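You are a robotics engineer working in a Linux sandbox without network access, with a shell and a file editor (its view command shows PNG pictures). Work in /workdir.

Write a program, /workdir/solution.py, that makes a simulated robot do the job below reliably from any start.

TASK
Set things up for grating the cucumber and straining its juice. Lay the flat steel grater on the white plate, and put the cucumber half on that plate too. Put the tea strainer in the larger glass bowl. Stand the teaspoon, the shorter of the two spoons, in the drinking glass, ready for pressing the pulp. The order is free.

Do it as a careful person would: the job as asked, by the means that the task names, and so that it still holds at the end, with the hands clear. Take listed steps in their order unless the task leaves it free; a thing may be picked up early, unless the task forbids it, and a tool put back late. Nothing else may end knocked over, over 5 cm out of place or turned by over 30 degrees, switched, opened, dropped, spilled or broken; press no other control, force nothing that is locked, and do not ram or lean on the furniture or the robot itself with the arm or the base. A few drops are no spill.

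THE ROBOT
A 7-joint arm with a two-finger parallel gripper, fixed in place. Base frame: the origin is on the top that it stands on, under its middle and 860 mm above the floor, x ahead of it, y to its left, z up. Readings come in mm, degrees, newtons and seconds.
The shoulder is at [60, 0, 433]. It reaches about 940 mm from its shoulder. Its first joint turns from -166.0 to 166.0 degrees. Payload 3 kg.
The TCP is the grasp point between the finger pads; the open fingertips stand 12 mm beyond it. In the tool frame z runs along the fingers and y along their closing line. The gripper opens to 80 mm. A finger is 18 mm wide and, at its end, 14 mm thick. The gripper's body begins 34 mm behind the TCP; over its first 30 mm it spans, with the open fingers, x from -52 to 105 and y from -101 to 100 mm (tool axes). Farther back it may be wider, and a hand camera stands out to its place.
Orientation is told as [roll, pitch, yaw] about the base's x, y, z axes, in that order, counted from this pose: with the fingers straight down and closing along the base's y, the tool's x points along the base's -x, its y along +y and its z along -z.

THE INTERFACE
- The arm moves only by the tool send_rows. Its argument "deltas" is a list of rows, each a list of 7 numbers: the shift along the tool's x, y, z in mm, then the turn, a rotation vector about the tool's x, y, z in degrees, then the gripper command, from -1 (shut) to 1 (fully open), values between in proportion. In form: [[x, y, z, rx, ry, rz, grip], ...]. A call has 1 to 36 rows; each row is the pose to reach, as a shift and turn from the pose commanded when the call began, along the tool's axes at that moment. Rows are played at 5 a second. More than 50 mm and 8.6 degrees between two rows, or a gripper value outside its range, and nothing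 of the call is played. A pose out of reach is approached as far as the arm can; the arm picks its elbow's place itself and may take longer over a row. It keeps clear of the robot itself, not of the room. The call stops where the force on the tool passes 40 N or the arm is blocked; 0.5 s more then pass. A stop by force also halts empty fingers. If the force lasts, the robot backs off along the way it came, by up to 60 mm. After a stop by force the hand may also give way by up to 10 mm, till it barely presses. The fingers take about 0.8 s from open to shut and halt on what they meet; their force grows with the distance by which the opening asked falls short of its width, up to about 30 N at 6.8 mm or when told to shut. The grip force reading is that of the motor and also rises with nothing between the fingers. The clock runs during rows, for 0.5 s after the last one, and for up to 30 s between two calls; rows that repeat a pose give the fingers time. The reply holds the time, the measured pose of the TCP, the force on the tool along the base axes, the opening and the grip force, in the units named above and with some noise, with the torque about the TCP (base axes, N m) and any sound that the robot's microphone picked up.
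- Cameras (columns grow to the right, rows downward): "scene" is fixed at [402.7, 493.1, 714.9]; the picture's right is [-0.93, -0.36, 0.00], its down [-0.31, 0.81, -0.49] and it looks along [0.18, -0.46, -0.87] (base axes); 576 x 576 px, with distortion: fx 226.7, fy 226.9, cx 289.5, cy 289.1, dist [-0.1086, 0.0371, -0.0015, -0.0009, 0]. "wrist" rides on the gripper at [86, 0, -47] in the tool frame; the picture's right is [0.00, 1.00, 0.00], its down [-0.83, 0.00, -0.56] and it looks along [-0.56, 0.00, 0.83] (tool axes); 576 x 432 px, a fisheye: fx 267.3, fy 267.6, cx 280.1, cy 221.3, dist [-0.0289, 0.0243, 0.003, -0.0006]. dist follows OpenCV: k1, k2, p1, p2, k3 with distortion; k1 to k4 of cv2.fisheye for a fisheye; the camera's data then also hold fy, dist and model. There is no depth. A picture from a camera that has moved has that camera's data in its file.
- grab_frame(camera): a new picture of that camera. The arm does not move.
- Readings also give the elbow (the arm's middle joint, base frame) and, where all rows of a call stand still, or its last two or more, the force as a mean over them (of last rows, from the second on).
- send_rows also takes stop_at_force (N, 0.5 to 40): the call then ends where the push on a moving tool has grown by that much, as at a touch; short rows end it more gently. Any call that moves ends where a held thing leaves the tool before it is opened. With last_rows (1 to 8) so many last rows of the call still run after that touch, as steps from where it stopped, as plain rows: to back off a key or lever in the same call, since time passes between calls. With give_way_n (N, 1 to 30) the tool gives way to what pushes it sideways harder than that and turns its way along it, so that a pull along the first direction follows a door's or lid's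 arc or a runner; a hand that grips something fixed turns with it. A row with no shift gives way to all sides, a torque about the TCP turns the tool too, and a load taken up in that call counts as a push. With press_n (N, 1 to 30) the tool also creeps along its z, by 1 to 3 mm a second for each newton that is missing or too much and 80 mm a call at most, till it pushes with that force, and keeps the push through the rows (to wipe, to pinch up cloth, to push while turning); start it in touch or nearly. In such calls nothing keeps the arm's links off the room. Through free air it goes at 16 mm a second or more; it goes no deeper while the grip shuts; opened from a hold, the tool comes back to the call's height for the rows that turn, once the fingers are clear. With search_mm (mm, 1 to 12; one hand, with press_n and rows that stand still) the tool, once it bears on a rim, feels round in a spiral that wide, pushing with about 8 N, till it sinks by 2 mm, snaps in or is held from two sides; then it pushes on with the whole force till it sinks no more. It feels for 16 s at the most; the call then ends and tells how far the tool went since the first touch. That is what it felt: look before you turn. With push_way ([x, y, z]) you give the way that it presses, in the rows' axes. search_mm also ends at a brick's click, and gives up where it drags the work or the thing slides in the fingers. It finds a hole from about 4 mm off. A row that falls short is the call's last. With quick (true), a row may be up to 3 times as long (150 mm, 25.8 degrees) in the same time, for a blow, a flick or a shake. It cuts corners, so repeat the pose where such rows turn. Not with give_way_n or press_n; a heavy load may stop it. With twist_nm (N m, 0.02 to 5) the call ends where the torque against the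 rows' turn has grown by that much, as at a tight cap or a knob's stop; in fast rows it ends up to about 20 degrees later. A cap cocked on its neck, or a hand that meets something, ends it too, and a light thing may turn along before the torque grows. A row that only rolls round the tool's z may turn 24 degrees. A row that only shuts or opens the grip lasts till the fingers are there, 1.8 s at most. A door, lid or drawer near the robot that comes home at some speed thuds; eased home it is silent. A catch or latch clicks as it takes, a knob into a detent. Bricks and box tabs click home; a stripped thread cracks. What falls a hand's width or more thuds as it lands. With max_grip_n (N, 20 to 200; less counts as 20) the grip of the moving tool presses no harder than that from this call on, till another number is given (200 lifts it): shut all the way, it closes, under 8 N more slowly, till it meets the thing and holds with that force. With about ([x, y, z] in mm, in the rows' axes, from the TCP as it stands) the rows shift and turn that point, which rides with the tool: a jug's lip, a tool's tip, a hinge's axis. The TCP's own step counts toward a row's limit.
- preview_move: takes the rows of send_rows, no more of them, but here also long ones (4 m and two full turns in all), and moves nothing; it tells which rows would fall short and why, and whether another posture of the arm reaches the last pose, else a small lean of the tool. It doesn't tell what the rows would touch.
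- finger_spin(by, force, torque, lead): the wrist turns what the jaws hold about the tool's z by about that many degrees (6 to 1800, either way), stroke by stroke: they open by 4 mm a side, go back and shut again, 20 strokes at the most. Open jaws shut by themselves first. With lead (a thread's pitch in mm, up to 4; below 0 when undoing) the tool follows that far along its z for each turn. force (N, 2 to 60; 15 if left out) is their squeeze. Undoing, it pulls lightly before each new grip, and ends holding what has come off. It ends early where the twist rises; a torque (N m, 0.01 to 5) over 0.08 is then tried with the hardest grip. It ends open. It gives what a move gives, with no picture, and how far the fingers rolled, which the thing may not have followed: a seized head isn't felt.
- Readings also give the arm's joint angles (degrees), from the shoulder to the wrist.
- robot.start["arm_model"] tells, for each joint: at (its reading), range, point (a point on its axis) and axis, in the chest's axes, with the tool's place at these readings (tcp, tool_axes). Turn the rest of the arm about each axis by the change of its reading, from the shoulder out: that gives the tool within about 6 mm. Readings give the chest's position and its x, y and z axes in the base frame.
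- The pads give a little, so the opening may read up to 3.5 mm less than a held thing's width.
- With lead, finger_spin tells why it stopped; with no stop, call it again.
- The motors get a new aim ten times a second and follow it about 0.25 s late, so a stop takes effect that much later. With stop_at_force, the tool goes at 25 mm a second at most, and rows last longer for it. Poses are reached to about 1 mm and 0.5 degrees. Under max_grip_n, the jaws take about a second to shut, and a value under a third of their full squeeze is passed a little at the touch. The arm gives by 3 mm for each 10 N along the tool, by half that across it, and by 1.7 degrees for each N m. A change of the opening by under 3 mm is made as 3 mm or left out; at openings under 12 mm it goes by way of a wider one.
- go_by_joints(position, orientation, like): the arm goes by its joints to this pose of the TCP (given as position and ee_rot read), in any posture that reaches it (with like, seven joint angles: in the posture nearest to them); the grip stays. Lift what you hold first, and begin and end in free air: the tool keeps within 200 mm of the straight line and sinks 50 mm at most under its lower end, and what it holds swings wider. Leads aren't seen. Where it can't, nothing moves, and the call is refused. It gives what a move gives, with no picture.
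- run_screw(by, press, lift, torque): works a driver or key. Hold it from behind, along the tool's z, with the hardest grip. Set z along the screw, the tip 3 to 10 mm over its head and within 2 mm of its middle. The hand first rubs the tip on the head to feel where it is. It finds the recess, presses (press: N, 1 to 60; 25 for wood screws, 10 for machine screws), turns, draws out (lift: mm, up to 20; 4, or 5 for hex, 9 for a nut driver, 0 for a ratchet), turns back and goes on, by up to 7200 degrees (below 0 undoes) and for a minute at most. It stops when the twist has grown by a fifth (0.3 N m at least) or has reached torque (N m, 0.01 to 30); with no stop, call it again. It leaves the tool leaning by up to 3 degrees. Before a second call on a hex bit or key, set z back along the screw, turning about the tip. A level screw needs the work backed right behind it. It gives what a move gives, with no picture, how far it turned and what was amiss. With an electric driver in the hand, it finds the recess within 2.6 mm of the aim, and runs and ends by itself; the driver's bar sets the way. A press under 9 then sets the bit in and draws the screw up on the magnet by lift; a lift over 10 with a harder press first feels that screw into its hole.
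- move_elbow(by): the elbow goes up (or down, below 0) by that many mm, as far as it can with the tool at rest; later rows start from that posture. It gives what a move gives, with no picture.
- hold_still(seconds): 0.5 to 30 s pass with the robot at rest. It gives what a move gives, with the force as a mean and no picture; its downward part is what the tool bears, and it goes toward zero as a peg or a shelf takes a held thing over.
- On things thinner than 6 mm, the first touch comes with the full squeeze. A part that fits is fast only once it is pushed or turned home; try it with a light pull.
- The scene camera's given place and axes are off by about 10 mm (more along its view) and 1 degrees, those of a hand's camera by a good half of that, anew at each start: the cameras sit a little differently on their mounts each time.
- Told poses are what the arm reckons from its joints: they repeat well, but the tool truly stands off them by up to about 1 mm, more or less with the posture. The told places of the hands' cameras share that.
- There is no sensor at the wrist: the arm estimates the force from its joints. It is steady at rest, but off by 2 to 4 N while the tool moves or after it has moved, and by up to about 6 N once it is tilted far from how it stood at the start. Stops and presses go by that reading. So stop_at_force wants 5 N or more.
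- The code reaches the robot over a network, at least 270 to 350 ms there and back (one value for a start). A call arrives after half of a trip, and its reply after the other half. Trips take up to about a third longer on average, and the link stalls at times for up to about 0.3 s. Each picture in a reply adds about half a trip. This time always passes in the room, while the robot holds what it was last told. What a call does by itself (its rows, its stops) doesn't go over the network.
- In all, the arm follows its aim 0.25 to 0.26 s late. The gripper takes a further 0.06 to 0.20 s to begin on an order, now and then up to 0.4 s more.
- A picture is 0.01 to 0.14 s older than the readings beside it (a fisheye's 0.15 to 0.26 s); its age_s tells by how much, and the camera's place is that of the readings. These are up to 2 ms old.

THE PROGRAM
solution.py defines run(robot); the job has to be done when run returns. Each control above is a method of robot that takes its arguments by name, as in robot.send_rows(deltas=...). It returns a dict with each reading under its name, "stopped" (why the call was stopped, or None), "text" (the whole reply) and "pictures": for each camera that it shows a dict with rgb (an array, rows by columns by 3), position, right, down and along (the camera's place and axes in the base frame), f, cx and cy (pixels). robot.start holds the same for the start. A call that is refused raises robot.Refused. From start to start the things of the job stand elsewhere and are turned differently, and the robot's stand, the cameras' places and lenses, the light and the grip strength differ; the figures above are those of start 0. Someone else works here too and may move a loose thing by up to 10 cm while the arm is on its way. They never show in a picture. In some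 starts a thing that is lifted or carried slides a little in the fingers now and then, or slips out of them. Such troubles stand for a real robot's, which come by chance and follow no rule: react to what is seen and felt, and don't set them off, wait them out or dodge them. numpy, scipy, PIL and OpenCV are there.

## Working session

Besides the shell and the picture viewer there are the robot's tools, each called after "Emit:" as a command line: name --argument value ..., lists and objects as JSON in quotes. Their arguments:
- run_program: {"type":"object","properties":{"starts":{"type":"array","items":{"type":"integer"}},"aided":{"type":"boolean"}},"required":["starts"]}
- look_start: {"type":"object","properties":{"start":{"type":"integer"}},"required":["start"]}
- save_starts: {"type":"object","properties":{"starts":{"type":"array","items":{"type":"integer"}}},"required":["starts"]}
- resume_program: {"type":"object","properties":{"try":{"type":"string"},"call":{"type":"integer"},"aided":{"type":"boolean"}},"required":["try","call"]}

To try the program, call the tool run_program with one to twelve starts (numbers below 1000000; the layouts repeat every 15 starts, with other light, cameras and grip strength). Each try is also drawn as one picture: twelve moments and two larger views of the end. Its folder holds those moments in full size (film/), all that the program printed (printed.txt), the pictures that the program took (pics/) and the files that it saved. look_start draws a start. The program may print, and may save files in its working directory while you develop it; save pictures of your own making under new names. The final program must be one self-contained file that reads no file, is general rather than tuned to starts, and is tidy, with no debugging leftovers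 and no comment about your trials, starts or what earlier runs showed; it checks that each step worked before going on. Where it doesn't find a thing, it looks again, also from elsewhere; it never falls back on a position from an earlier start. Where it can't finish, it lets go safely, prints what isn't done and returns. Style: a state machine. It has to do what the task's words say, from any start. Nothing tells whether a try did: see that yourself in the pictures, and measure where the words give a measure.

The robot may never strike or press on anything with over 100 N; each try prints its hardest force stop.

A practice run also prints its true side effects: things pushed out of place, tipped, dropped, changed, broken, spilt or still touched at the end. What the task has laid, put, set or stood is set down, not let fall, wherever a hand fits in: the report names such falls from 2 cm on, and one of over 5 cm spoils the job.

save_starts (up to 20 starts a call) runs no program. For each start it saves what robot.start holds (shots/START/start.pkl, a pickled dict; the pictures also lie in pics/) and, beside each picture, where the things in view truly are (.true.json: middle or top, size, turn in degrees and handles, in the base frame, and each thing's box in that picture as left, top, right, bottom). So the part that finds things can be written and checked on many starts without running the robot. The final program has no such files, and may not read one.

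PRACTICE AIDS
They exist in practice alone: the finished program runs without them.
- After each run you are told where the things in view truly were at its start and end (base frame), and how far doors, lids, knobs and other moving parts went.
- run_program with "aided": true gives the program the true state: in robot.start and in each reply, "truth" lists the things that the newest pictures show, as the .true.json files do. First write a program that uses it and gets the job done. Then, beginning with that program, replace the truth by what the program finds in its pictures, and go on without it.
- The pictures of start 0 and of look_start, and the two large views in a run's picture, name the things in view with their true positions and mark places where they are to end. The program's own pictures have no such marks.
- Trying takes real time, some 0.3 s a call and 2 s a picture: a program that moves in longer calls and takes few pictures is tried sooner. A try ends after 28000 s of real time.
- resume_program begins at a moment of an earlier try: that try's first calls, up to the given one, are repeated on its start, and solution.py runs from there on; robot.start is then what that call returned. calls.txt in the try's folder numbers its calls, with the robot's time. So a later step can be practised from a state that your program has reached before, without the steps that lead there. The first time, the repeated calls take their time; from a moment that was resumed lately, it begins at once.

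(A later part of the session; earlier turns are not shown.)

```bash
cd /workdir/dev && cat s5_models.py s6_plan.py
```

```text
# ---------------------------------------------------------------- the things

GENTLE, FIRM = 20, 200      # limits of the grip force, N


@dataclass
class Grip:
    """A place where the fingers may close: along a thing's y axis, turned by yaw."""
    point: tuple
    width: float
    opening: float
    cost: float = 0.0
    yaw: float = 0.0
    for_parking: bool = False       # good only for moving the thing to where it can be taken better
    force: float = FIRM


@dataclass(eq=False)
class Thing:
    """A kind of thing, in its own frame as it lies on the table, and where it was last seen."""
    name: str
    outline: Pattern
    least: float                    # the score from which a fit is believed
    body: Pattern = None            # where it looks busy, and where beside it the table looks calm
    balls: np.ndarray = None        # cover of a long thing: x, y, z, radius
    wall: tuple = None              # (radius, height) points of a round thing, from its floor to its rim
    grips: tuple = ()
    in_view: float = 0.0            # the cost of holding it with its head, the +x end, before the camera
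    pose: np.ndarray = None
    placed: bool = False

    def score(self, pose, views):
        edges = self.outline.scores(pose[None], views)[0]
        return float(edges if self.body is None else edges * max(self.body.scores(pose[None], views)[0], 0))

    def fit(self, pose, views, **options):
        """The best fitting pose near the given one, and its score."""
        options.setdefault("freedoms", ("x", "y") if self.wall else ("x", "y", "yaw"))
        pose = self.outline.refine(pose, views, **options)[0]
        return pose, self.score(pose, views)

    def search(self, chart, count=8):
        """Fits all over the chart, the best first."""
        poses = chart.search(self.outline, bool(self.wall), count)
        return sorted((self.fit(pose, best_views(chart.views, pose[:3, 3])) for pose in poses), key=lambda f: -f[1])

    def middle(self, pose=None):
        return apply(self.pose if pose is None else pose, self.outline.points).mean(0)

    def view_distance(self):
        return 150 + 0.8 * self.outline.reach()

    def cover(self, pose):
        return np.column_stack([apply(pose, self.balls[:, :3]), self.balls[:, 3]])

    def obstacle(self, margin=3.0):
        if self.wall:
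            return post(self.pose[:3, 3], self.wall[-1][0] + 2, self.wall[-1][1], margin)
        level = frame(self.pose[:3, 3] * (1, 1, 0), heading(self.pose[:2, 0]))
        balls = self.cover(np.linalg.inv(level) @ self.pose)
        low, high = (balls[:, :3] - balls[:, 3:]).min(0), (balls[:, :3] + balls[:, 3:]).max(0)
        return block(level, (low[0], high[0]), (low[1], high[1]), (-50, high[2]), margin)


def beads(corners, radius, spacing):
    points = line(corners, spacing=spacing).points
    return np.column_stack([points, np.full(len(points), radius)])


def spoon(name, size, grips=()):
    def lifted(corners):
        return [(x, y, np.interp(x, (-50, -30, -10, 10, 24, 70), (2.5, 5.5, 9.5, 12.5, 13, 10))) for x, y in corners]

    scale = np.diag([size, size, size, 1])
    outline = (line(lifted([(-68, 3.5), (-62, 4.7), (-50, 4.5), (-30, 3.7), (-10, 2.6), (10, 2), (24, 2.5)]), 1, 5.5)
               + line(lifted([(-69.5, 0), (-69.5, 3)]), 2)).mirrored() + oval((47.5, 0, 11.5), 22.5, 14.3, 1, 24, 4)
    calm = (line(lifted([(-68, 16), (-50, 16), (10, 16)]), -0.7, 8) + line(lifted([(-77, 1.5), (-92, 1.5)]), -3)
            + line(lifted([(26, 21), (47, 25), (68, 20), (79, 8), (80, 0)]), -1.5, 6))
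    body = (line(lifted([(-66, 0), (-50, 0), (10, 0), (66, 0)]), kind="busy") + oval((47.5, 0, 11.5), 18, 11, 1, 12)
            + calm.mirrored())
    balls = np.vstack([beads(lifted([(-70, 0), (-50, 0), (10, 0), (30, 0)]), 4.5, 9),
                       [(x, y, 7, 7) for x, y in [(34, 0), (42, -7), (42, 7), (53, -7), (53, 7), (63, 0)]]])
    return Thing(name, outline.moved(scale), 0.2, body.moved(scale), balls * size, grips=grips, in_view=-0.5)


def grater():
    def lifted(corners):
        return [(x, y, 2.5) for x, y in corners]

    outline = line(lifted([(-124, 0), (-121, 8), (-112, 14), (-50, 14), (-41, 9), (-19, 5), (-14, 8), (-10, 18),
                           (-3, 28), (6, 32.5), (117.5, 32.5), (121.5, 16), (123, 0)]), spacing=7)
    body = (line(lifted([(-110, 14), (-50, 14), (-19, 5), (8, 26), (116, 26), (116, 9), (10, 9)]), 1, 12, "busy")
            + line(lifted([(-137, 0), (-115, 28), (-25, 28), (2, 45), (130, 45), (136, 0)]), -1, 12)
            + line(lifted([(-105, 0), (-55, 0)]), -1, 12))
    rim = line(lifted([(-122, 0), (-112, 12), (-50, 12), (-19, 3), (4, 30), (120, 30), (120, 0)]), spacing=18)
    balls = np.column_stack([rim.mirrored().points, np.full(2 * len(rim.points), 3.0)])
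    grips = (Grip((32, 0, 2.5), 66, 80), Grip((65, 0, 2.5), 66, 80, 0.7), Grip((100, 0, 2.5), 66, 80, 2.5),
             Grip((-62, 0, 2.5), 30, 50, 2.0), Grip((-100, 0, 2.5), 30, 50, 4.0))
    return Thing("grater", outline.mirrored(), 0.3, body.mirrored(), balls, grips=grips, in_view=0.4)


def strainer():
    def lifted(corners):
        return [(x, y, 24.2 + 0.255 * x) for x, y in corners]

    wires = (line(lifted([(-92.5, 0), (-91, 5), (-85, 8.3), (-8, 6.2), (11, 9.5)]))
             + line(lifted([(80, 8), (88, 7), (90.5, 4), (90.5, 0)])))
    body = (line(lifted([(-88, 7), (11, 7), (30, 22), (60, 22), (72, 5), (35, 8)]), 1, 9, "busy")
            + line(lifted([(-104, 0), (-92, 21), (-8, 21), (20, 42), (46, 48), (75, 39), (100, 14)]), -0.8, 9))
    basket = oval(BASKET, 30, 30, count=10, pitch=-HANDLE_SLOPE).points
    balls = np.vstack([beads(lifted([(-92, y), (11, y)]), 3, 15) for y in (-6, 6)]
                      + [np.column_stack([basket, np.full(10, 5)]), [(86, 0, 46, 6), (47, 0, 22, 22)]])
    grips = [Grip(lifted([(x, 0)])[0], 17, 36, cost) for x, cost in ((-10, 0), (-25, 0.3), (-45, 1), (-65, 2))]
    grips += [Grip(BASKET + (0, 0, 1), 70, 80, 2, yaw, True, GENTLE) for yaw in (-50, -35, 35, 50)]
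    grips += [Grip(lifted([(BASKET + 33 * unit(way))[:2]])[0], 2, 26, 3, way - 90, True)
              for way in (-55, -35, 35, 55)]
    return Thing("tea strainer", wires.mirrored() + oval(BASKET, 35, 35, pitch=-HANDLE_SLOPE), 0.2, body.mirrored(),
                 balls, grips=tuple(grips), in_view=1.5)


def cucumber():
    def lifted(corners):
        return [(x, y, 20) for x, y in corners]

    inside = line(lifted([(-31.5, 0), (-26, 9), (-16, 13), (0, 15.5), (31, 16.5), (31, 0)]), 1, 4, "green")
    outside = line(lifted([(-39, 0), (-36, 10), (-29, 17), (-16, 21), (0, 23), (44, 24.5), (48, 0)]), -0.8, 4)
    balls = np.array([(-19, 0, 20, 17), (0, 0, 20, 20), (17, 0, 20, 20), (30, -13, 20, 8), (30, 13, 20, 8)], float)
    return Thing("cucumber half", (inside + outside).mirrored(), 0.6, balls=balls,
                 grips=(Grip((8, 0, 21), 38, 66, force=GENTLE),))


BASKET, HANDLE_SLOPE = np.array([44.3, 0, 35.5]), 14.3      # middle of the strainer's rim, and its slope
SPOON_TIP = np.array([70.0, 0, 10])
BACK_ROW, JAR_HEIGHT, BOTTLE_HEIGHT = 232.0, 98.0, 155.0       # jars and a bottle stand along the wall
PLATE_FLOOR, BOWL_FLOOR, GLASS_FLOOR = 7.0, 7.0, 11.0


def all_things():
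    teaspoon_grips = tuple(Grip((x, 0, z), 7, 24, cost) for x, z, cost in
                           ((-48, 2.8, 0), (-38, 4.3, 0), (-27, 6.1, 0), (-17, 8.1, 0.3), (5, 11.7, 1.5)))
    things = [
        grater(), cucumber(), strainer(), spoon("teaspoon", 1, teaspoon_grips), spoon("tablespoon", 1.35),
        Thing("plate", ring(111, 19.5, count=72), 0.35, wall=((97, 8), (104, 22), (111, 22))),
        Thing("large bowl", ring(79.3, 68.5, count=72) + ring(42.5, 8, 0.4), 0.22,
              wall=((40, 7), (57, 21), (67, 36), (73, 51), (77, 69), (80, 69))),
        Thing("drinking glass", ring(38.5, 91.5) + ring(34, 10, 0.3), 0.5, wall=((31, 11), (37, 92), (40, 92))),
        Thing("small bowl", ring(49.5, 48.5), 0.35, wall=((50, 49),)),
        Thing("dish", ring(42, 29), 0.45, wall=((43, 30),)),
        Thing("bottle", ring(8, 144, count=8, kind="pink") + ring(30, 144, -0.4, 12), 0.25, wall=((34, 153),))]
    return {thing.name: thing for thing in things}


# Each of these gives the poses in which a thing may be let go, in its target's frame, and their costs.

def grater_places():
    """The blade's end on the plate's floor and the handle on its rim, to one side to leave room."""
    yaw, side = combinations(range(0, 360, 15), (-24, 24))
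    return frame(yaw=yaw) @ frame(np.column_stack([0 * side - 44, side, 0 * side + PLATE_FLOOR + 9]), 0, 4.2), 0 * yaw


def cucumber_places():
    way, out, yaw = combinations(range(0, 360, 20), (46, 54, 60), range(0, 360, 30))
    return frame(unit(way) * out[:, None] + PLATE_FLOOR * UP, way + yaw), (out - 46) / 50


def strainer_places():
    """The basket on the bowl's floor and the handle on its rim."""
    yaw = np.arange(0.0, 360, 10)
    return frame(yaw=yaw) @ frame([3, 0, BOWL_FLOOR + BASKET[2]], 0, HANDLE_SLOPE + 18.5) @ frame(-BASKET), 0 * yaw


def teaspoon_places():
    """The tip on the glass's floor, the handle leaning toward the rim, best as far as it will lean by itself."""
    way, lean, spin = combinations(range(0, 360, 30), (4, 12, 21, 27, 32), range(0, 360, 30))
    aside = np.maximum(81 * np.tan(np.radians(lean)) - 27, 0)
    tips = np.column_stack([aside, 0 * aside, 0 * aside + GLASS_FLOOR + 1.5])
    standing = frame(yaw=way) @ frame(tips, 0, 90 - lean) @ frame(roll=spin, pitch=3)
    return standing @ frame(-SPOON_TIP), (32 - lean) / 20


@dataclass(eq=False)
class Job:
    words: str
    thing: str
    target: str
    places: callable
    rise: float                     # how far over its place the thing starts down
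    done: bool = False
    tries: int = 0


def all_jobs():
    return [Job("lay the grater on the plate", "grater", "plate", grater_places, 70),
            Job("put the cucumber half on the plate", "cucumber half", "plate", cucumber_places, 70),
            Job("put the tea strainer in the larger bowl", "tea strainer", "large bowl", strainer_places, 95),
            Job("stand the teaspoon in the glass", "teaspoon", "drinking glass", teaspoon_places, 105)]


# ---------------------------------------------------------------- planning

TIP_PRESS = 0.7         # how far the fingertips are told to go into the table, so that they surely touch it
TOUCH = 8.0             # N, at which a way down ends
AWKWARD = 8.0           # the cost of a plan from which it may be better to move the thing and take it anew
LET_GO = 14.0           # how much wider than the thing the fingers open to let go


@dataclass
class Move:
    """A pose at the work, the hover pose from which a straight way leads to it, and the posture at that."""
    pose: np.ndarray
    hover: np.ndarray
    posture: np.ndarray
    cost: float


def grasps(thing):
    """Tool poses for taking the thing where it lies, their costs, and the grip that each uses."""
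    index, tilt, roll, flip = combinations(range(len(thing.grips)), (-43, -30, -15, 0, 15, 25, 35, 43),
                                           (0, -4, 4, -8, 8, -13, 13), (0, 180))
    grips = [thing.grips[int(i)] for i in index]
    across = frame(apply(thing.pose, [grip.point for grip in grips]),
                   heading(thing.pose[:2, 0]) + np.array([grip.yaw for grip in grips]), 0, roll)
    poses = across @ frame(pitch=-tilt) @ frame(yaw=flip) @ DOWN
    tips = apply(poses, np.array([fingertip_corners(grip.width) for grip in grips]))[..., 2]
    rise = np.maximum(max(thing.pose[2, 3], 0) - TIP_PRESS - tips.min(-1), 0) / across[:, 2, 2]
    poses = shifted(poses, rise[:, None] * across[:, :3, 2])
    widths = np.array([grip.width for grip in grips])
    edge = apply(poses, fingertip_corners(0) * (1, 0, 1))[..., 2].min(-1) + widths / 2 * abs(across[:, 2, 1])
    depth = across[:, 2, 3] - edge - TIP_PRESS
    held = apply(np.linalg.inv(poses) @ thing.pose, thing.balls[:, :3])
    gaps = length(held[:, :, None] - HAND_BALLS[:, :3]) - thing.balls[:, 3, None] - HAND_BALLS[:, 3]
    costs = (np.array([grip.cost for grip in grips]) + (tilt / 45) ** 2 + (roll / 7) ** 2
             + 2 * np.maximum(0, 1 - depth / 6) + thing.in_view * (flip > 0))
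    good = np.nonzero((gaps.min((1, 2)) > 2) & (depth > 2.2))[0]
    return poses[good], costs[good], [grips[i] for i in good]


def pick_moves(thing, space, near):
    """Yields (move, grip) for the ways of taking the thing, the cheapest first."""
    poses, costs, grips = grasps(thing)
    room = np.array([replace(space, opening=grip.opening).hand_room(pose) for pose, grip in zip(poses, grips)])
    joints, strain = space.best_postures(poses, near)
    costs = np.where(room > 0, costs + strain + np.maximum(0, 1 - room / 12) ** 2, np.inf)
    for i in np.argsort(costs)[:np.isfinite(costs).sum()]:
        outward = unit(heading(poses[i, :2, 3]))
        for way in (UP - poses[i, :3, 2], UP, -poses[i, :3, 2], UP + 0.4 * outward, UP - 0.4 * outward):
            hover = shifted(poses[i], 85 * way / way[2])
            posture = replace(space, opening=grips[i].opening).way_from(joints[i], between(poses[i], hover, 22))
            if posture is not None and space.hand_room(hover) > 0:
                yield Move(poses[i], hover, posture, costs[i]), grips[i]
                break


def place_move(places, costs, rise, held, space, near):
    """The cheapest way to bring a thing, held at that pose in the tool frame, to one of the places, or None."""
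    poses = places @ np.linalg.inv(held)
    room = space.hand_room(poses)
    poses, costs = poses[room > 0], (costs + 2 * np.maximum(0, 1 - room / 12) ** 2)[room > 0]
    if not len(poses):
        return None
    joints, strain = space.best_postures(poses, near, tries=5)
    costs = costs + strain + (np.degrees(np.arccos(-poses[:, 2, 2])) / 60) ** 2
    for i in np.argsort(costs)[:min(np.isfinite(costs).sum(), 12)]:
        hover = shifted(poses[i], rise * UP)
        posture = space.way_from(joints[i], between(poses[i], hover, 20))
        if posture is not None and replace(space, load=NO_LOAD).way_from(joints[i], way_out(poses[i])) is not None:
            return Move(poses[i], hover, posture, costs[i])
    return None


def way_out(pose):
    """Poses that draw the fingers off a thing, first along themselves and then up."""
    back = shifted(pose, -40 * pose[:3, 2])
    return np.concatenate([between(pose, back, 10), between(back, shifted(back, 45 * UP), 23)])


def viewpoints(place, distance, slant, others, space, near, across=None):
    """Postures for looking at a place, past any load, the best first. They differ from the other camera poses."""
    slants, sides, rolls, past = combinations((0, 15, 30, 45, 55), range(0, 360, 30), range(0, 360, 30),
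                                              (-38, 38) if len(space.load) else (0,))
    cameras = frame(place, sides, slants) @ frame([0, 0, distance], rolls - sides, 0, 168) @ frame(pitch=past)
    poses = cameras @ np.linalg.inv(CAMERA)
    costs = 0.7 * ((slants - slant) / 15) ** 2
    for other in others:
        costs += 6 * np.maximum(0, 1 - length(cameras[:, :3, 3] - other[:3, 3]) / (0.6 * distance))
    if across is not None:
        costs += 2 * (1 - (cameras[:, :3, 0] @ across) ** 2)
    free = (space.hand_room(poses) > 20) & (poses[:, 2, 3] > TALL_THINGS + 15)
    joints, strain = space.best_postures(poses[free], near, tries=5)
    costs = costs[free] + strain + length(joints - near) / 200
    costs[space.travel_room(joints).min(-1) < 5] = np.inf
    return joints[np.argsort(costs)[:min(np.isfinite(costs).sum(), 4)]]
```

```bash
cd /workdir/dev && cat s7_run.py dev_tail.py
```

```text
# ---------------------------------------------------------------- what the robot knows of the table

class Scene:
    """Takes pictures, and keeps where the table and the things are and what the hand holds."""

    def __init__(self, arm):
        self.arm, self.things = arm, all_things()
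        self.mount, self.table = frame(), None
        self.overview, self.guesses, self.surveys = [], {}, 0
        self.carried, self.held = None, None        # the thing in the hand, and its pose in the tool frame

    def space(self, without=None, hollow=None):
        """The free space as far as it is known, with the hand as it is."""
        if self.table is None:
            return Space([])
        obstacles, vessels = furniture(self.table), []
        for thing in self.things.values():
            if thing is hollow:
                vessels.append(Vessel(thing.pose[:3, 3], thing.wall, 1.0))
            elif thing.pose is not None and thing not in (without, self.carried):
                obstacles.append(thing.obstacle())
        bowl, bottle = self.things["large bowl"].pose, self.things["bottle"].pose
        gap = -2000 if bowl is None else (np.linalg.inv(self.table) @ bowl)[0, 3]
        height = BOTTLE_HEIGHT if bowl is None or bottle is None else JAR_HEIGHT
        zones = [block(self.table, xs, (BACK_ROW, 400), (-50, height), 3)
                 for xs in ((-3000, gap - 125), (gap + 125, 3000))]
        if not self.overview:
            zones.append(block(self.table, (-750, 750), (-400, 400), (-50, BOTTLE_HEIGHT), 3))
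        berths = [post(thing.pose[:3, 3], thing.wall[-1][0] + 70, thing.wall[-1][1], 0)
                  for thing in (self.things["large bowl"], self.things["drinking glass"]) if thing.pose is not None]
        return Space(obstacles, zones, berths, vessels, self.arm.width, self.load())

    def load(self):
        return NO_LOAD if self.carried is None else self.carried.cover(self.held)

    def picture(self):
        picture = self.arm.robot.grab_frame(camera="wrist")["pictures"]["wrist"]
        view = View(picture, self.arm.pose, self.arm.width, self.mount)
        if self.carried is not None:
            view.hide(self.load())
        return view

    def look(self, place, distance, slants, across=None):
        """Views of a place, one for each slant, each from another side."""
        views, space = [], self.space()
        for slant in slants:
            others = [view.pose for view in views]
            if any(self.arm.travel(joints, space) for joints in
                   viewpoints(place, distance, slant, others, space, self.arm.joints, across)):
                views.append(self.picture())
        return views

    def look_round(self, ways):
        """Views all round, with the hand drawn in so far that it needs no knowledge of the room."""
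        def drawn_in(way):
            return frame(SHOULDER * (1, 1, 0), way) @ frame([340, 0, 320], 0, -10) @ DOWN

        arm, views, space = self.arm, [], Space([])
        now = heading(arm.pose[:3, 3] - SHOULDER)
        arm.glide(shifted(arm.pose, drawn_in(now)[:3, 3] - arm.pose[:3, 3]), 40)
        for way in sorted(ways, reverse=bool(now > 0)):
            joints, costs = space.best_postures(drawn_in(way)[None], arm.joints)
            if np.isfinite(costs[0]) and arm.travel(joints[0], space):
                views.append(self.picture())
        return views

    def survey(self):
        """Looks over all of the table that is in reach, each time from other places, and finds the things."""
        offset, views = 90 * (self.surveys % 2), []
        for row, y in enumerate((-270, -30, 200)):
            for x in np.array((-560, -320, -80, 160, 380))[::-1 if row % 2 else 1] + offset:
                place = apply(self.table, [(x, y, 0)])[0]
                if 230 < length(place) and length(place - SHOULDER * (1, 1, 0)) < 1000 and x > -500:
                    views += self.look(place, 310, [20 * (self.surveys % 3)])
        if len(views) < 3:
            raise Trouble("the table could not be looked over")
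        chart = Chart(views, self.table @ frame([-50, 0, 0]), (640, 420))
        fits = {thing: thing.search(chart) for thing in self.things.values() if not thing.placed}
        for thing, found in fits.items():
            thing.pose = found[0][0] if found[0][1] >= thing.least else None
            self.guesses[thing] = [pose for pose, score in found if score >= 0.4 * thing.least]
        marks = [self.things[name] for name in ("plate", "drinking glass", "grater")]
        marks = [thing for thing in marks if thing.pose is not None]
        if marks and not self.overview:
            self.mount = true_mount(self.mount, views, marks)
        self.overview, self.surveys = views, self.surveys + 1

    def find(self, thing):
        """Looks closely where the thing was last seen, then where else it might be. Tells whether it was found."""
        seen = []
        guesses = ([] if thing.pose is None else [thing.pose]) + self.guesses.get(thing, [])
        while guesses and len(seen) < 4:
            guess = guesses.pop(0)
            middle = thing.middle(guess)
            if any(length(middle - place) < 50 for place in seen):
                continue
            seen.append(middle)
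            views = self.look(middle, thing.view_distance(), (0, 25), None if thing.wall else guess[:3, 0])
            if not views:
                continue
            pose, score = thing.search(Chart(views, frame(guess[:3, 3] * (1, 1, 0)), (150, 150)))[0]
            note("find", thing.name, pose, score)
            if length(thing.middle(pose) - middle) >= 50 and score >= 0.5 * thing.least:
                guesses.insert(0, pose)
            elif score >= thing.least:
                thing.pose = pose
                return True
        return False

    def track(self, thing, view):
        """Follows a thing that should be where it was; returns how it has shifted, or None if it isn't seen there."""
        pose, score = thing.fit(thing.pose, [view], span=4.0)
        rival, rival_score = thing.search(Chart([view], frame(thing.pose[:3, 3] * (1, 1, 0)), (110, 110)), 4)[0]
        note("track", thing.name, pose, score)
        note("rival", thing.name, rival, rival_score)
        if score < 0.7 * max(thing.least, rival_score) or pose_gap(pose, thing.pose)[0] > 12:
            return None
        shift, thing.pose = pose @ np.linalg.inv(thing.pose), pose
        return shift

    def parking_places(self, thing):
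        """Poses on clear table at a handy distance, and their costs."""
        x, y, yaw = combinations(range(-450, 451, 50), range(-280, 121, 50), range(0, 360, 30))
        places = self.table @ frame(np.column_stack([x, y, 0 * x]), yaw)
        outward = places[:, :3, 3] - SHOULDER * (1, 1, 0)
        keep = (length(outward) > 300) & (length(outward) < 680)
        places, outward = places[keep], outward[keep]
        reach = thing.outline.reach()
        ground = (oval((0, 0, 3), reach + 15, 50, kind="busy") + oval((0, 0, 3), reach, 25, count=30)
                  + line([(-reach, 0, 3), (reach, 0, 3)], spacing=10))
        tall = [other.obstacle() for other in self.things.values() if other is not thing and other.pose is not None]
        room = clearance(tall + STAND, apply(places, [(-40, 0, 70), (0, 0, 70)]), np.zeros(2))
        costs = (60 * ground.scores(places, self.overview) + ((length(outward) - 500) / 150) ** 2
                 + (wrap(heading(places[:, :2, 0]) - heading(outward)) / 100) ** 2
                 + 4 * np.maximum(0, 1 - room / 130) ** 2 + length(places[:, :3, 3] - thing.pose[:3, 3]) / 250)
        best = np.argsort(costs)[:200]
        return shifted(places[best], 0.5 * UP), costs[best]


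# ---------------------------------------------------------------- the program

class State(Enum):
    ORIENT = auto()         # find the camera's mount and the table
    SURVEY = auto()         # look over the table for all things
    CHOOSE = auto()         # take up the next job that isn't done
    LOCATE = auto()         # look closely at the job's target and thing
    APPROACH = auto()       # plan, and hover over the thing
    GRASP = auto()          # take it and lift it
    CARRY = auto()          # hover over its place
    PLACE = auto()          # set it down and draw back
    CHECK = auto()          # see whether it lies as asked
    RECOVER = auto()        # get the hand free after a trouble
    FINISH = auto()
    END = auto()


MAX_TRIES = 7


class Program:
    """The state machine. Each state is the method of its name, which returns the next state."""

    def __init__(self, robot):
        self.arm = Arm(robot)
        self.scene = Scene(self.arm)
        self.jobs = all_jobs()
        self.job = self.thing = self.target = self.move = self.grip = None
        self.parking = False        # whether the thing is on its way to a handier spot, not to its target

    def run(self):
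        state = State.ORIENT
        while state is not State.END:
            note("state", state.name, self)
            try:
                state = getattr(self, state.name.lower())()
            except Trouble as trouble:
                print(f"{state.name}: {trouble}")
                state = State.RECOVER

    def placing(self, held, grip, near, places):
        """The best move that sets the thing down at one of the places, if held so; or None."""
        space = replace(self.scene.space(self.thing, None if self.parking else self.target),
                        opening=min(grip.width + LET_GO, FULL_OPENING), load=self.thing.cover(held))
        return place_move(*places, 75 if self.parking else self.job.rise, held, space, near)

    def places(self):
        if self.parking:
            return self.scene.parking_places(self.thing)
        places, costs = self.job.places()
        return frame(self.target.pose[:3, 3]) @ places, costs

    def plan(self):
        """The pick that is cheapest together with its placing, as (cost, move, grip)."""
        best, places = (np.inf, None, None), self.places()
        for count, (move, grip) in enumerate(pick_moves(self.thing, self.scene.space(self.thing), self.arm.joints)):
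            if move.cost + 0.5 + places[1].min() > best[0] or count > (60 if best[1] is None else 25):
                break
            if grip.for_parking and not self.parking:
                continue
            placing = self.placing(np.linalg.inv(move.pose) @ self.thing.pose, grip, move.posture, places)
            if placing is not None and move.cost + placing.cost < best[0]:
                best = move.cost + placing.cost, move, grip
        return best

    def orient(self):
        views = []
        for ways in ((-90, -30, 30, 90), (-60, 0, 60)):
            views += self.scene.look_round(ways)
            mount = find_mount(views) if views else None
            if mount is not None:
                for view in views:
                    view.set_mount(mount)
                table, score = find_table(views)
                note("table", table, score)
                if score > 0.9:
                    self.scene.mount, self.scene.table = mount, table
                    return State.SURVEY
        print("The table was not found.")
        return State.FINISH

    def survey(self):
        self.scene.survey()
        return State.CHOOSE

    def choose(self):
        waiting = [job for job in self.jobs if not job.done and job.tries < MAX_TRIES]
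        if not waiting:
            return State.FINISH
        self.job = waiting[0]
        self.job.tries += 1
        self.thing, self.target = self.scene.things[self.job.thing], self.scene.things[self.job.target]
        return State.LOCATE

    def locate(self):
        self.arm.set_opening(FULL_OPENING)
        for thing in (self.target, self.thing):
            if not self.scene.find(thing):
                print(f"The {thing.name} is not where it was thought to be.")
                return State.SURVEY
        return State.APPROACH

    def approach(self):
        self.parking = False
        cost, self.move, self.grip = self.plan()
        if cost > AWKWARD:
            self.parking = True
            parked = self.plan()
            self.parking = parked[0] < cost
            if self.parking:
                cost, self.move, self.grip = parked
        note("plan", cost, self)
        if self.move is None:
            raise Trouble(f"no way to take the {self.thing.name}")
        if not self.arm.travel(self.move.posture, self.scene.space()):
            raise Trouble(f"no way to the {self.thing.name}")
        shift = self.scene.track(self.thing, self.scene.picture())
        if shift is None:
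            raise Trouble(f"the {self.thing.name} has moved")
        self.move.pose, self.move.hover = shift @ self.move.pose, shift @ self.move.hover
        return State.GRASP

    def grasp(self):
        arm, move = self.arm, self.move
        if not (arm.set_opening(self.grip.opening) and arm.glide(move.hover)
                and arm.glide(shifted(move.pose, 4 * UP), 10, stop_at_force=TOUCH)):
            raise Trouble(f"the fingers did not get down to the {self.thing.name}")
        arm.play([move.pose] * 2)
        note("down", self)
        arm.set_opening(0)
        note("shut", self)
        if not self.holding():
            raise Trouble(f"the fingers missed the {self.thing.name}")
        self.scene.carried, self.scene.held = self.thing, np.linalg.inv(arm.pose) @ self.thing.pose
        arm.glide(move.hover, 12)
        if not self.holding():
            raise Trouble(f"the {self.thing.name} slipped out")
        note("held", self, self.scene.picture())
        return State.CARRY

    def holding(self):
        return self.arm.grip == -1 and max(0.5, 0.6 * self.grip.width - 3) < self.arm.width < self.grip.width + 8

    def carry(self):
        arm, scene = self.arm, self.scene
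        self.move = self.placing(scene.held, self.grip, arm.joints, self.places())
        if self.move is None:
            raise Trouble(f"no way to set the {self.thing.name} down")
        if not arm.travel(self.move.posture, scene.space()) or not self.holding():
            raise Trouble(f"the {self.thing.name} did not get to its place")
        view = scene.picture()
        note("held", self, view)
        if self.parking:
            return State.PLACE
        before = self.target.pose
        if scene.track(self.target, view) is None:
            if not scene.find(self.target):
                raise Trouble(f"the {self.target.name} was not found")
            if pose_gap(before, self.target.pose)[0] > 8:
                return State.CARRY
            if not arm.travel(self.move.posture, scene.space()):
                raise Trouble(f"no way back to the {self.target.name}")
        shift = self.target.pose @ np.linalg.inv(before)
        self.move.pose, self.move.hover = shift @ self.move.pose, shift @ self.move.hover
        return State.PLACE

    def place(self):
        arm, move, scene = self.arm, self.move, self.scene
        arm.glide(move.hover)
        arm.glide(move.pose, 10, stop_at_force=TOUCH)
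        note("down", self)
        if pose_gap(arm.pose, move.pose)[0] > 12 or not self.holding():
            raise Trouble(f"the {self.thing.name} did not get down")
        view = scene.picture()
        note("held", self, view)
        note("bottom", self, view)
        self.thing.pose, scene.carried = arm.pose @ scene.held, None
        arm.set_opening(min(self.grip.width + LET_GO, FULL_OPENING))
        arm.play(way_out(arm.told), stop_at_force=2 * TOUCH)
        return State.CHOOSE if self.parking else State.CHECK

    def check(self):
        self.arm.set_opening(FULL_OPENING)
        views = self.scene.look(self.thing.middle(), 230, (0, 35, 35))
        note("check", self, views)
        self.job.done = self.thing.placed = True
        return State.CHOOSE

    def recover(self):
        arm, scene = self.arm, self.scene
        if scene.carried is not None and not self.holding():
            self.thing.pose, scene.carried = frame((arm.pose @ scene.held)[:3, 3] * (1, 1, 0)), None
        if scene.carried is None and arm.grip < 1:
            arm.set_opening(self.grip.opening)
        if self.move is not None and arm.pose[2, 3] < self.move.hover[2, 3] - 5 and pose_gap(arm.pose, self.move.pose)[0] < 130:
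            arm.glide(self.move.hover)
        if scene.carried is None:
            return State.CHOOSE
        self.job.tries += 1
        if self.job.tries > MAX_TRIES + 2:
            return State.FINISH
        self.parking = self.job.tries > MAX_TRIES or self.move is None or not scene.find(self.target)
        return State.CARRY

    def finish(self):
        for job in self.jobs:
            print("Done:" if job.done else "Not done:", job.words)
        return State.END


def run(robot):
    Program(robot).run()


# ---- dev only
import pickle, time, builtins, traceback, zlib
def print(*a): builtins.print(*a,file=open("log.txt","a"))
NAMES={'spoon':'tablespoon','large glass bowl':'large bowl','tumbler':'drinking glass','small glass bowl':'small bowl','dip dish':'dish','rose water bottle':'bottle'}
CZ={'grater':2,'cucumber half':19,'tea strainer':24,'teaspoon':7}
TRUTH={}; REC=[]; CALLS=[0]; T0=time.time(); LASTPIC=[None]
def r1(x): return np.round(np.asarray(x,float),1).tolist()
def terr(name,pose):
    t=TRUTH.get(name)
    if t is None: return ''
    return f"true {t['centre']} yaw {t.get('yaw')} tilt {t.get('tilt')} z{t.get('foot_top_z')} err {length(apply(pose,[[0,0,CZ.get(name,0)]])[0,:2]-t['centre'][:2]):.1f}"
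def note(what,*a):
    if what=='state':
        p=a[1]; print(f"== {a[0]} {p.job.thing if p.job else ''} call {CALLS[0]} t {p.arm.reading['t']:.0f} real {time.time()-T0:.0f}")
        if a[0]=='CHOOSE' and p.job is None:
            for n,t in p.scene.things.items(): print('   ',n,None if t.pose is None else (r1(t.pose[:2,3]),terr(n,t.pose)))
    elif what in('find','track','rival'): print('  ',what,a[0],r1(a[1][:3,3]),r1(heading(a[1][:2,0])),'score',round(a[2],2),terr(a[0],a[1]),'pic',LASTPIC[0])
    elif what=='plan':
        p=a[1]
        if p.move is not None:
            g=np.linalg.inv(p.thing.pose)@p.move.pose; z=g[:3,2]
            print('   plan',round(a[0],1),'parking',p.parking,r1(p.grip.point),p.grip.width,p.grip.yaw,f"a{np.degrees(np.arctan2(z[0],-z[2])):.0f} b{np.degrees(np.arcsin(z[1])):.0f} cam{'+' if g[0,0]>0 else '-'}",r1(p.move.posture))
    elif what in('down','shut'):
        p=a[0]; r=p.arm.reading; print('  ',what,'off',r1(p.arm.pose[:3,3]-p.move.pose[:3,3]),'F',r['wrist_force'],'w',r['width'],'gf',r['grip_force'],r['stopped'])
    elif what=='held':
        p=a[0]; W=p.arm.pose@p.scene.held; print('   held w',p.arm.width,'pred',r1(apply(W,[[0,0,{'grater':2,'cucumber half':19,'tea strainer':24,'teaspoon':7}[p.thing.name]]])[0]),r1(heading(W[:2,0])),'tilt',r1(np.degrees(np.arccos(np.clip(W[2,2],-1,1)))),terr(p.thing.name,W),'pic',LASTPIC[0])
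        REC.append(dict(what='held',name=p.thing.name,held=p.scene.held,pic=LASTPIC[0]))
    elif what=='bottom':
        p=a[0]
        if not p.parking: b=p.target.pose; p.scene.track(p.target,a[1]); p.target.pose=b
    elif what=='check':
        p=a[0]; print('   check',r1(p.thing.pose[:3,3]),terr(p.thing.name,p.thing.pose),'target',r1(p.target.pose[:3,3]),'pic',LASTPIC[0])
        REC.append(dict(what='check',name=p.thing.name,pose=p.thing.pose,target=p.target.pose,pic=LASTPIC[0],n=len(a[1])))
    else: print('  ',what,*[r1(x) if isinstance(x,(np.ndarray,float,np.floating)) else x for x in a])
class Spy:
    def __init__(s,r): s.r=r; s.start=r.start; s.Refused=r.Refused; s.pics=[]; s.prog=None
    def __getattr__(s,n):
        def f(**k):
            CALLS[0]+=1; g=getattr(s.r,n)(**k)
            for t in g.get('truth') or []:
                if 'centre' not in t or t['name'] in('lid','oil dropper bottle','cotton pad'): continue
                nm=NAMES.get(t['name'],t['name']); o=TRUTH.get(nm)
                if o and length(np.array(o['centre'])-t['centre'])>4 and s.prog.scene.carried is not s.prog.scene.things.get(nm,0): print('   (truth:',nm,'moved',o['centre'],'->',t['centre'],'tilt',t.get('tilt'),'tcp',r1(s.prog.arm.pose[:3,3]),')')
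                TRUTH[nm]=t
            if g.get('stopped'): print('   !!',n,'call',CALLS[0],g['stopped'],g.get('position'),'w',g.get('width'))
            if 'sound' in g.get('text','').lower() or 'thud' in g.get('text','').lower(): print('   sound:',[l for l in g['text'].splitlines() if 'sound' in l.lower() or 'thud' in l.lower()])
            if n=='grab_frame':
                p=dict(g['pictures'][k['camera']]); p['rgb']=cv2.imencode('.png',p['rgb'])[1]; LASTPIC[0]=len(s.pics)
                s.pics.append(dict(pic=p,pose=s.prog.arm.pose,width=s.prog.arm.width,truth=g.get('truth'),call=CALLS[0]))
            return g
        return f
def run(robot):
    spy=Spy(robot); P=spy.prog=Program(spy)
    try: P.run()
    except Exception: print(traceback.format_exc())
    pickle.dump(dict(pics=spy.pics,rec=REC,mount=P.scene.mount,table=P.scene.table),open('rec.pkl','wb'))
```

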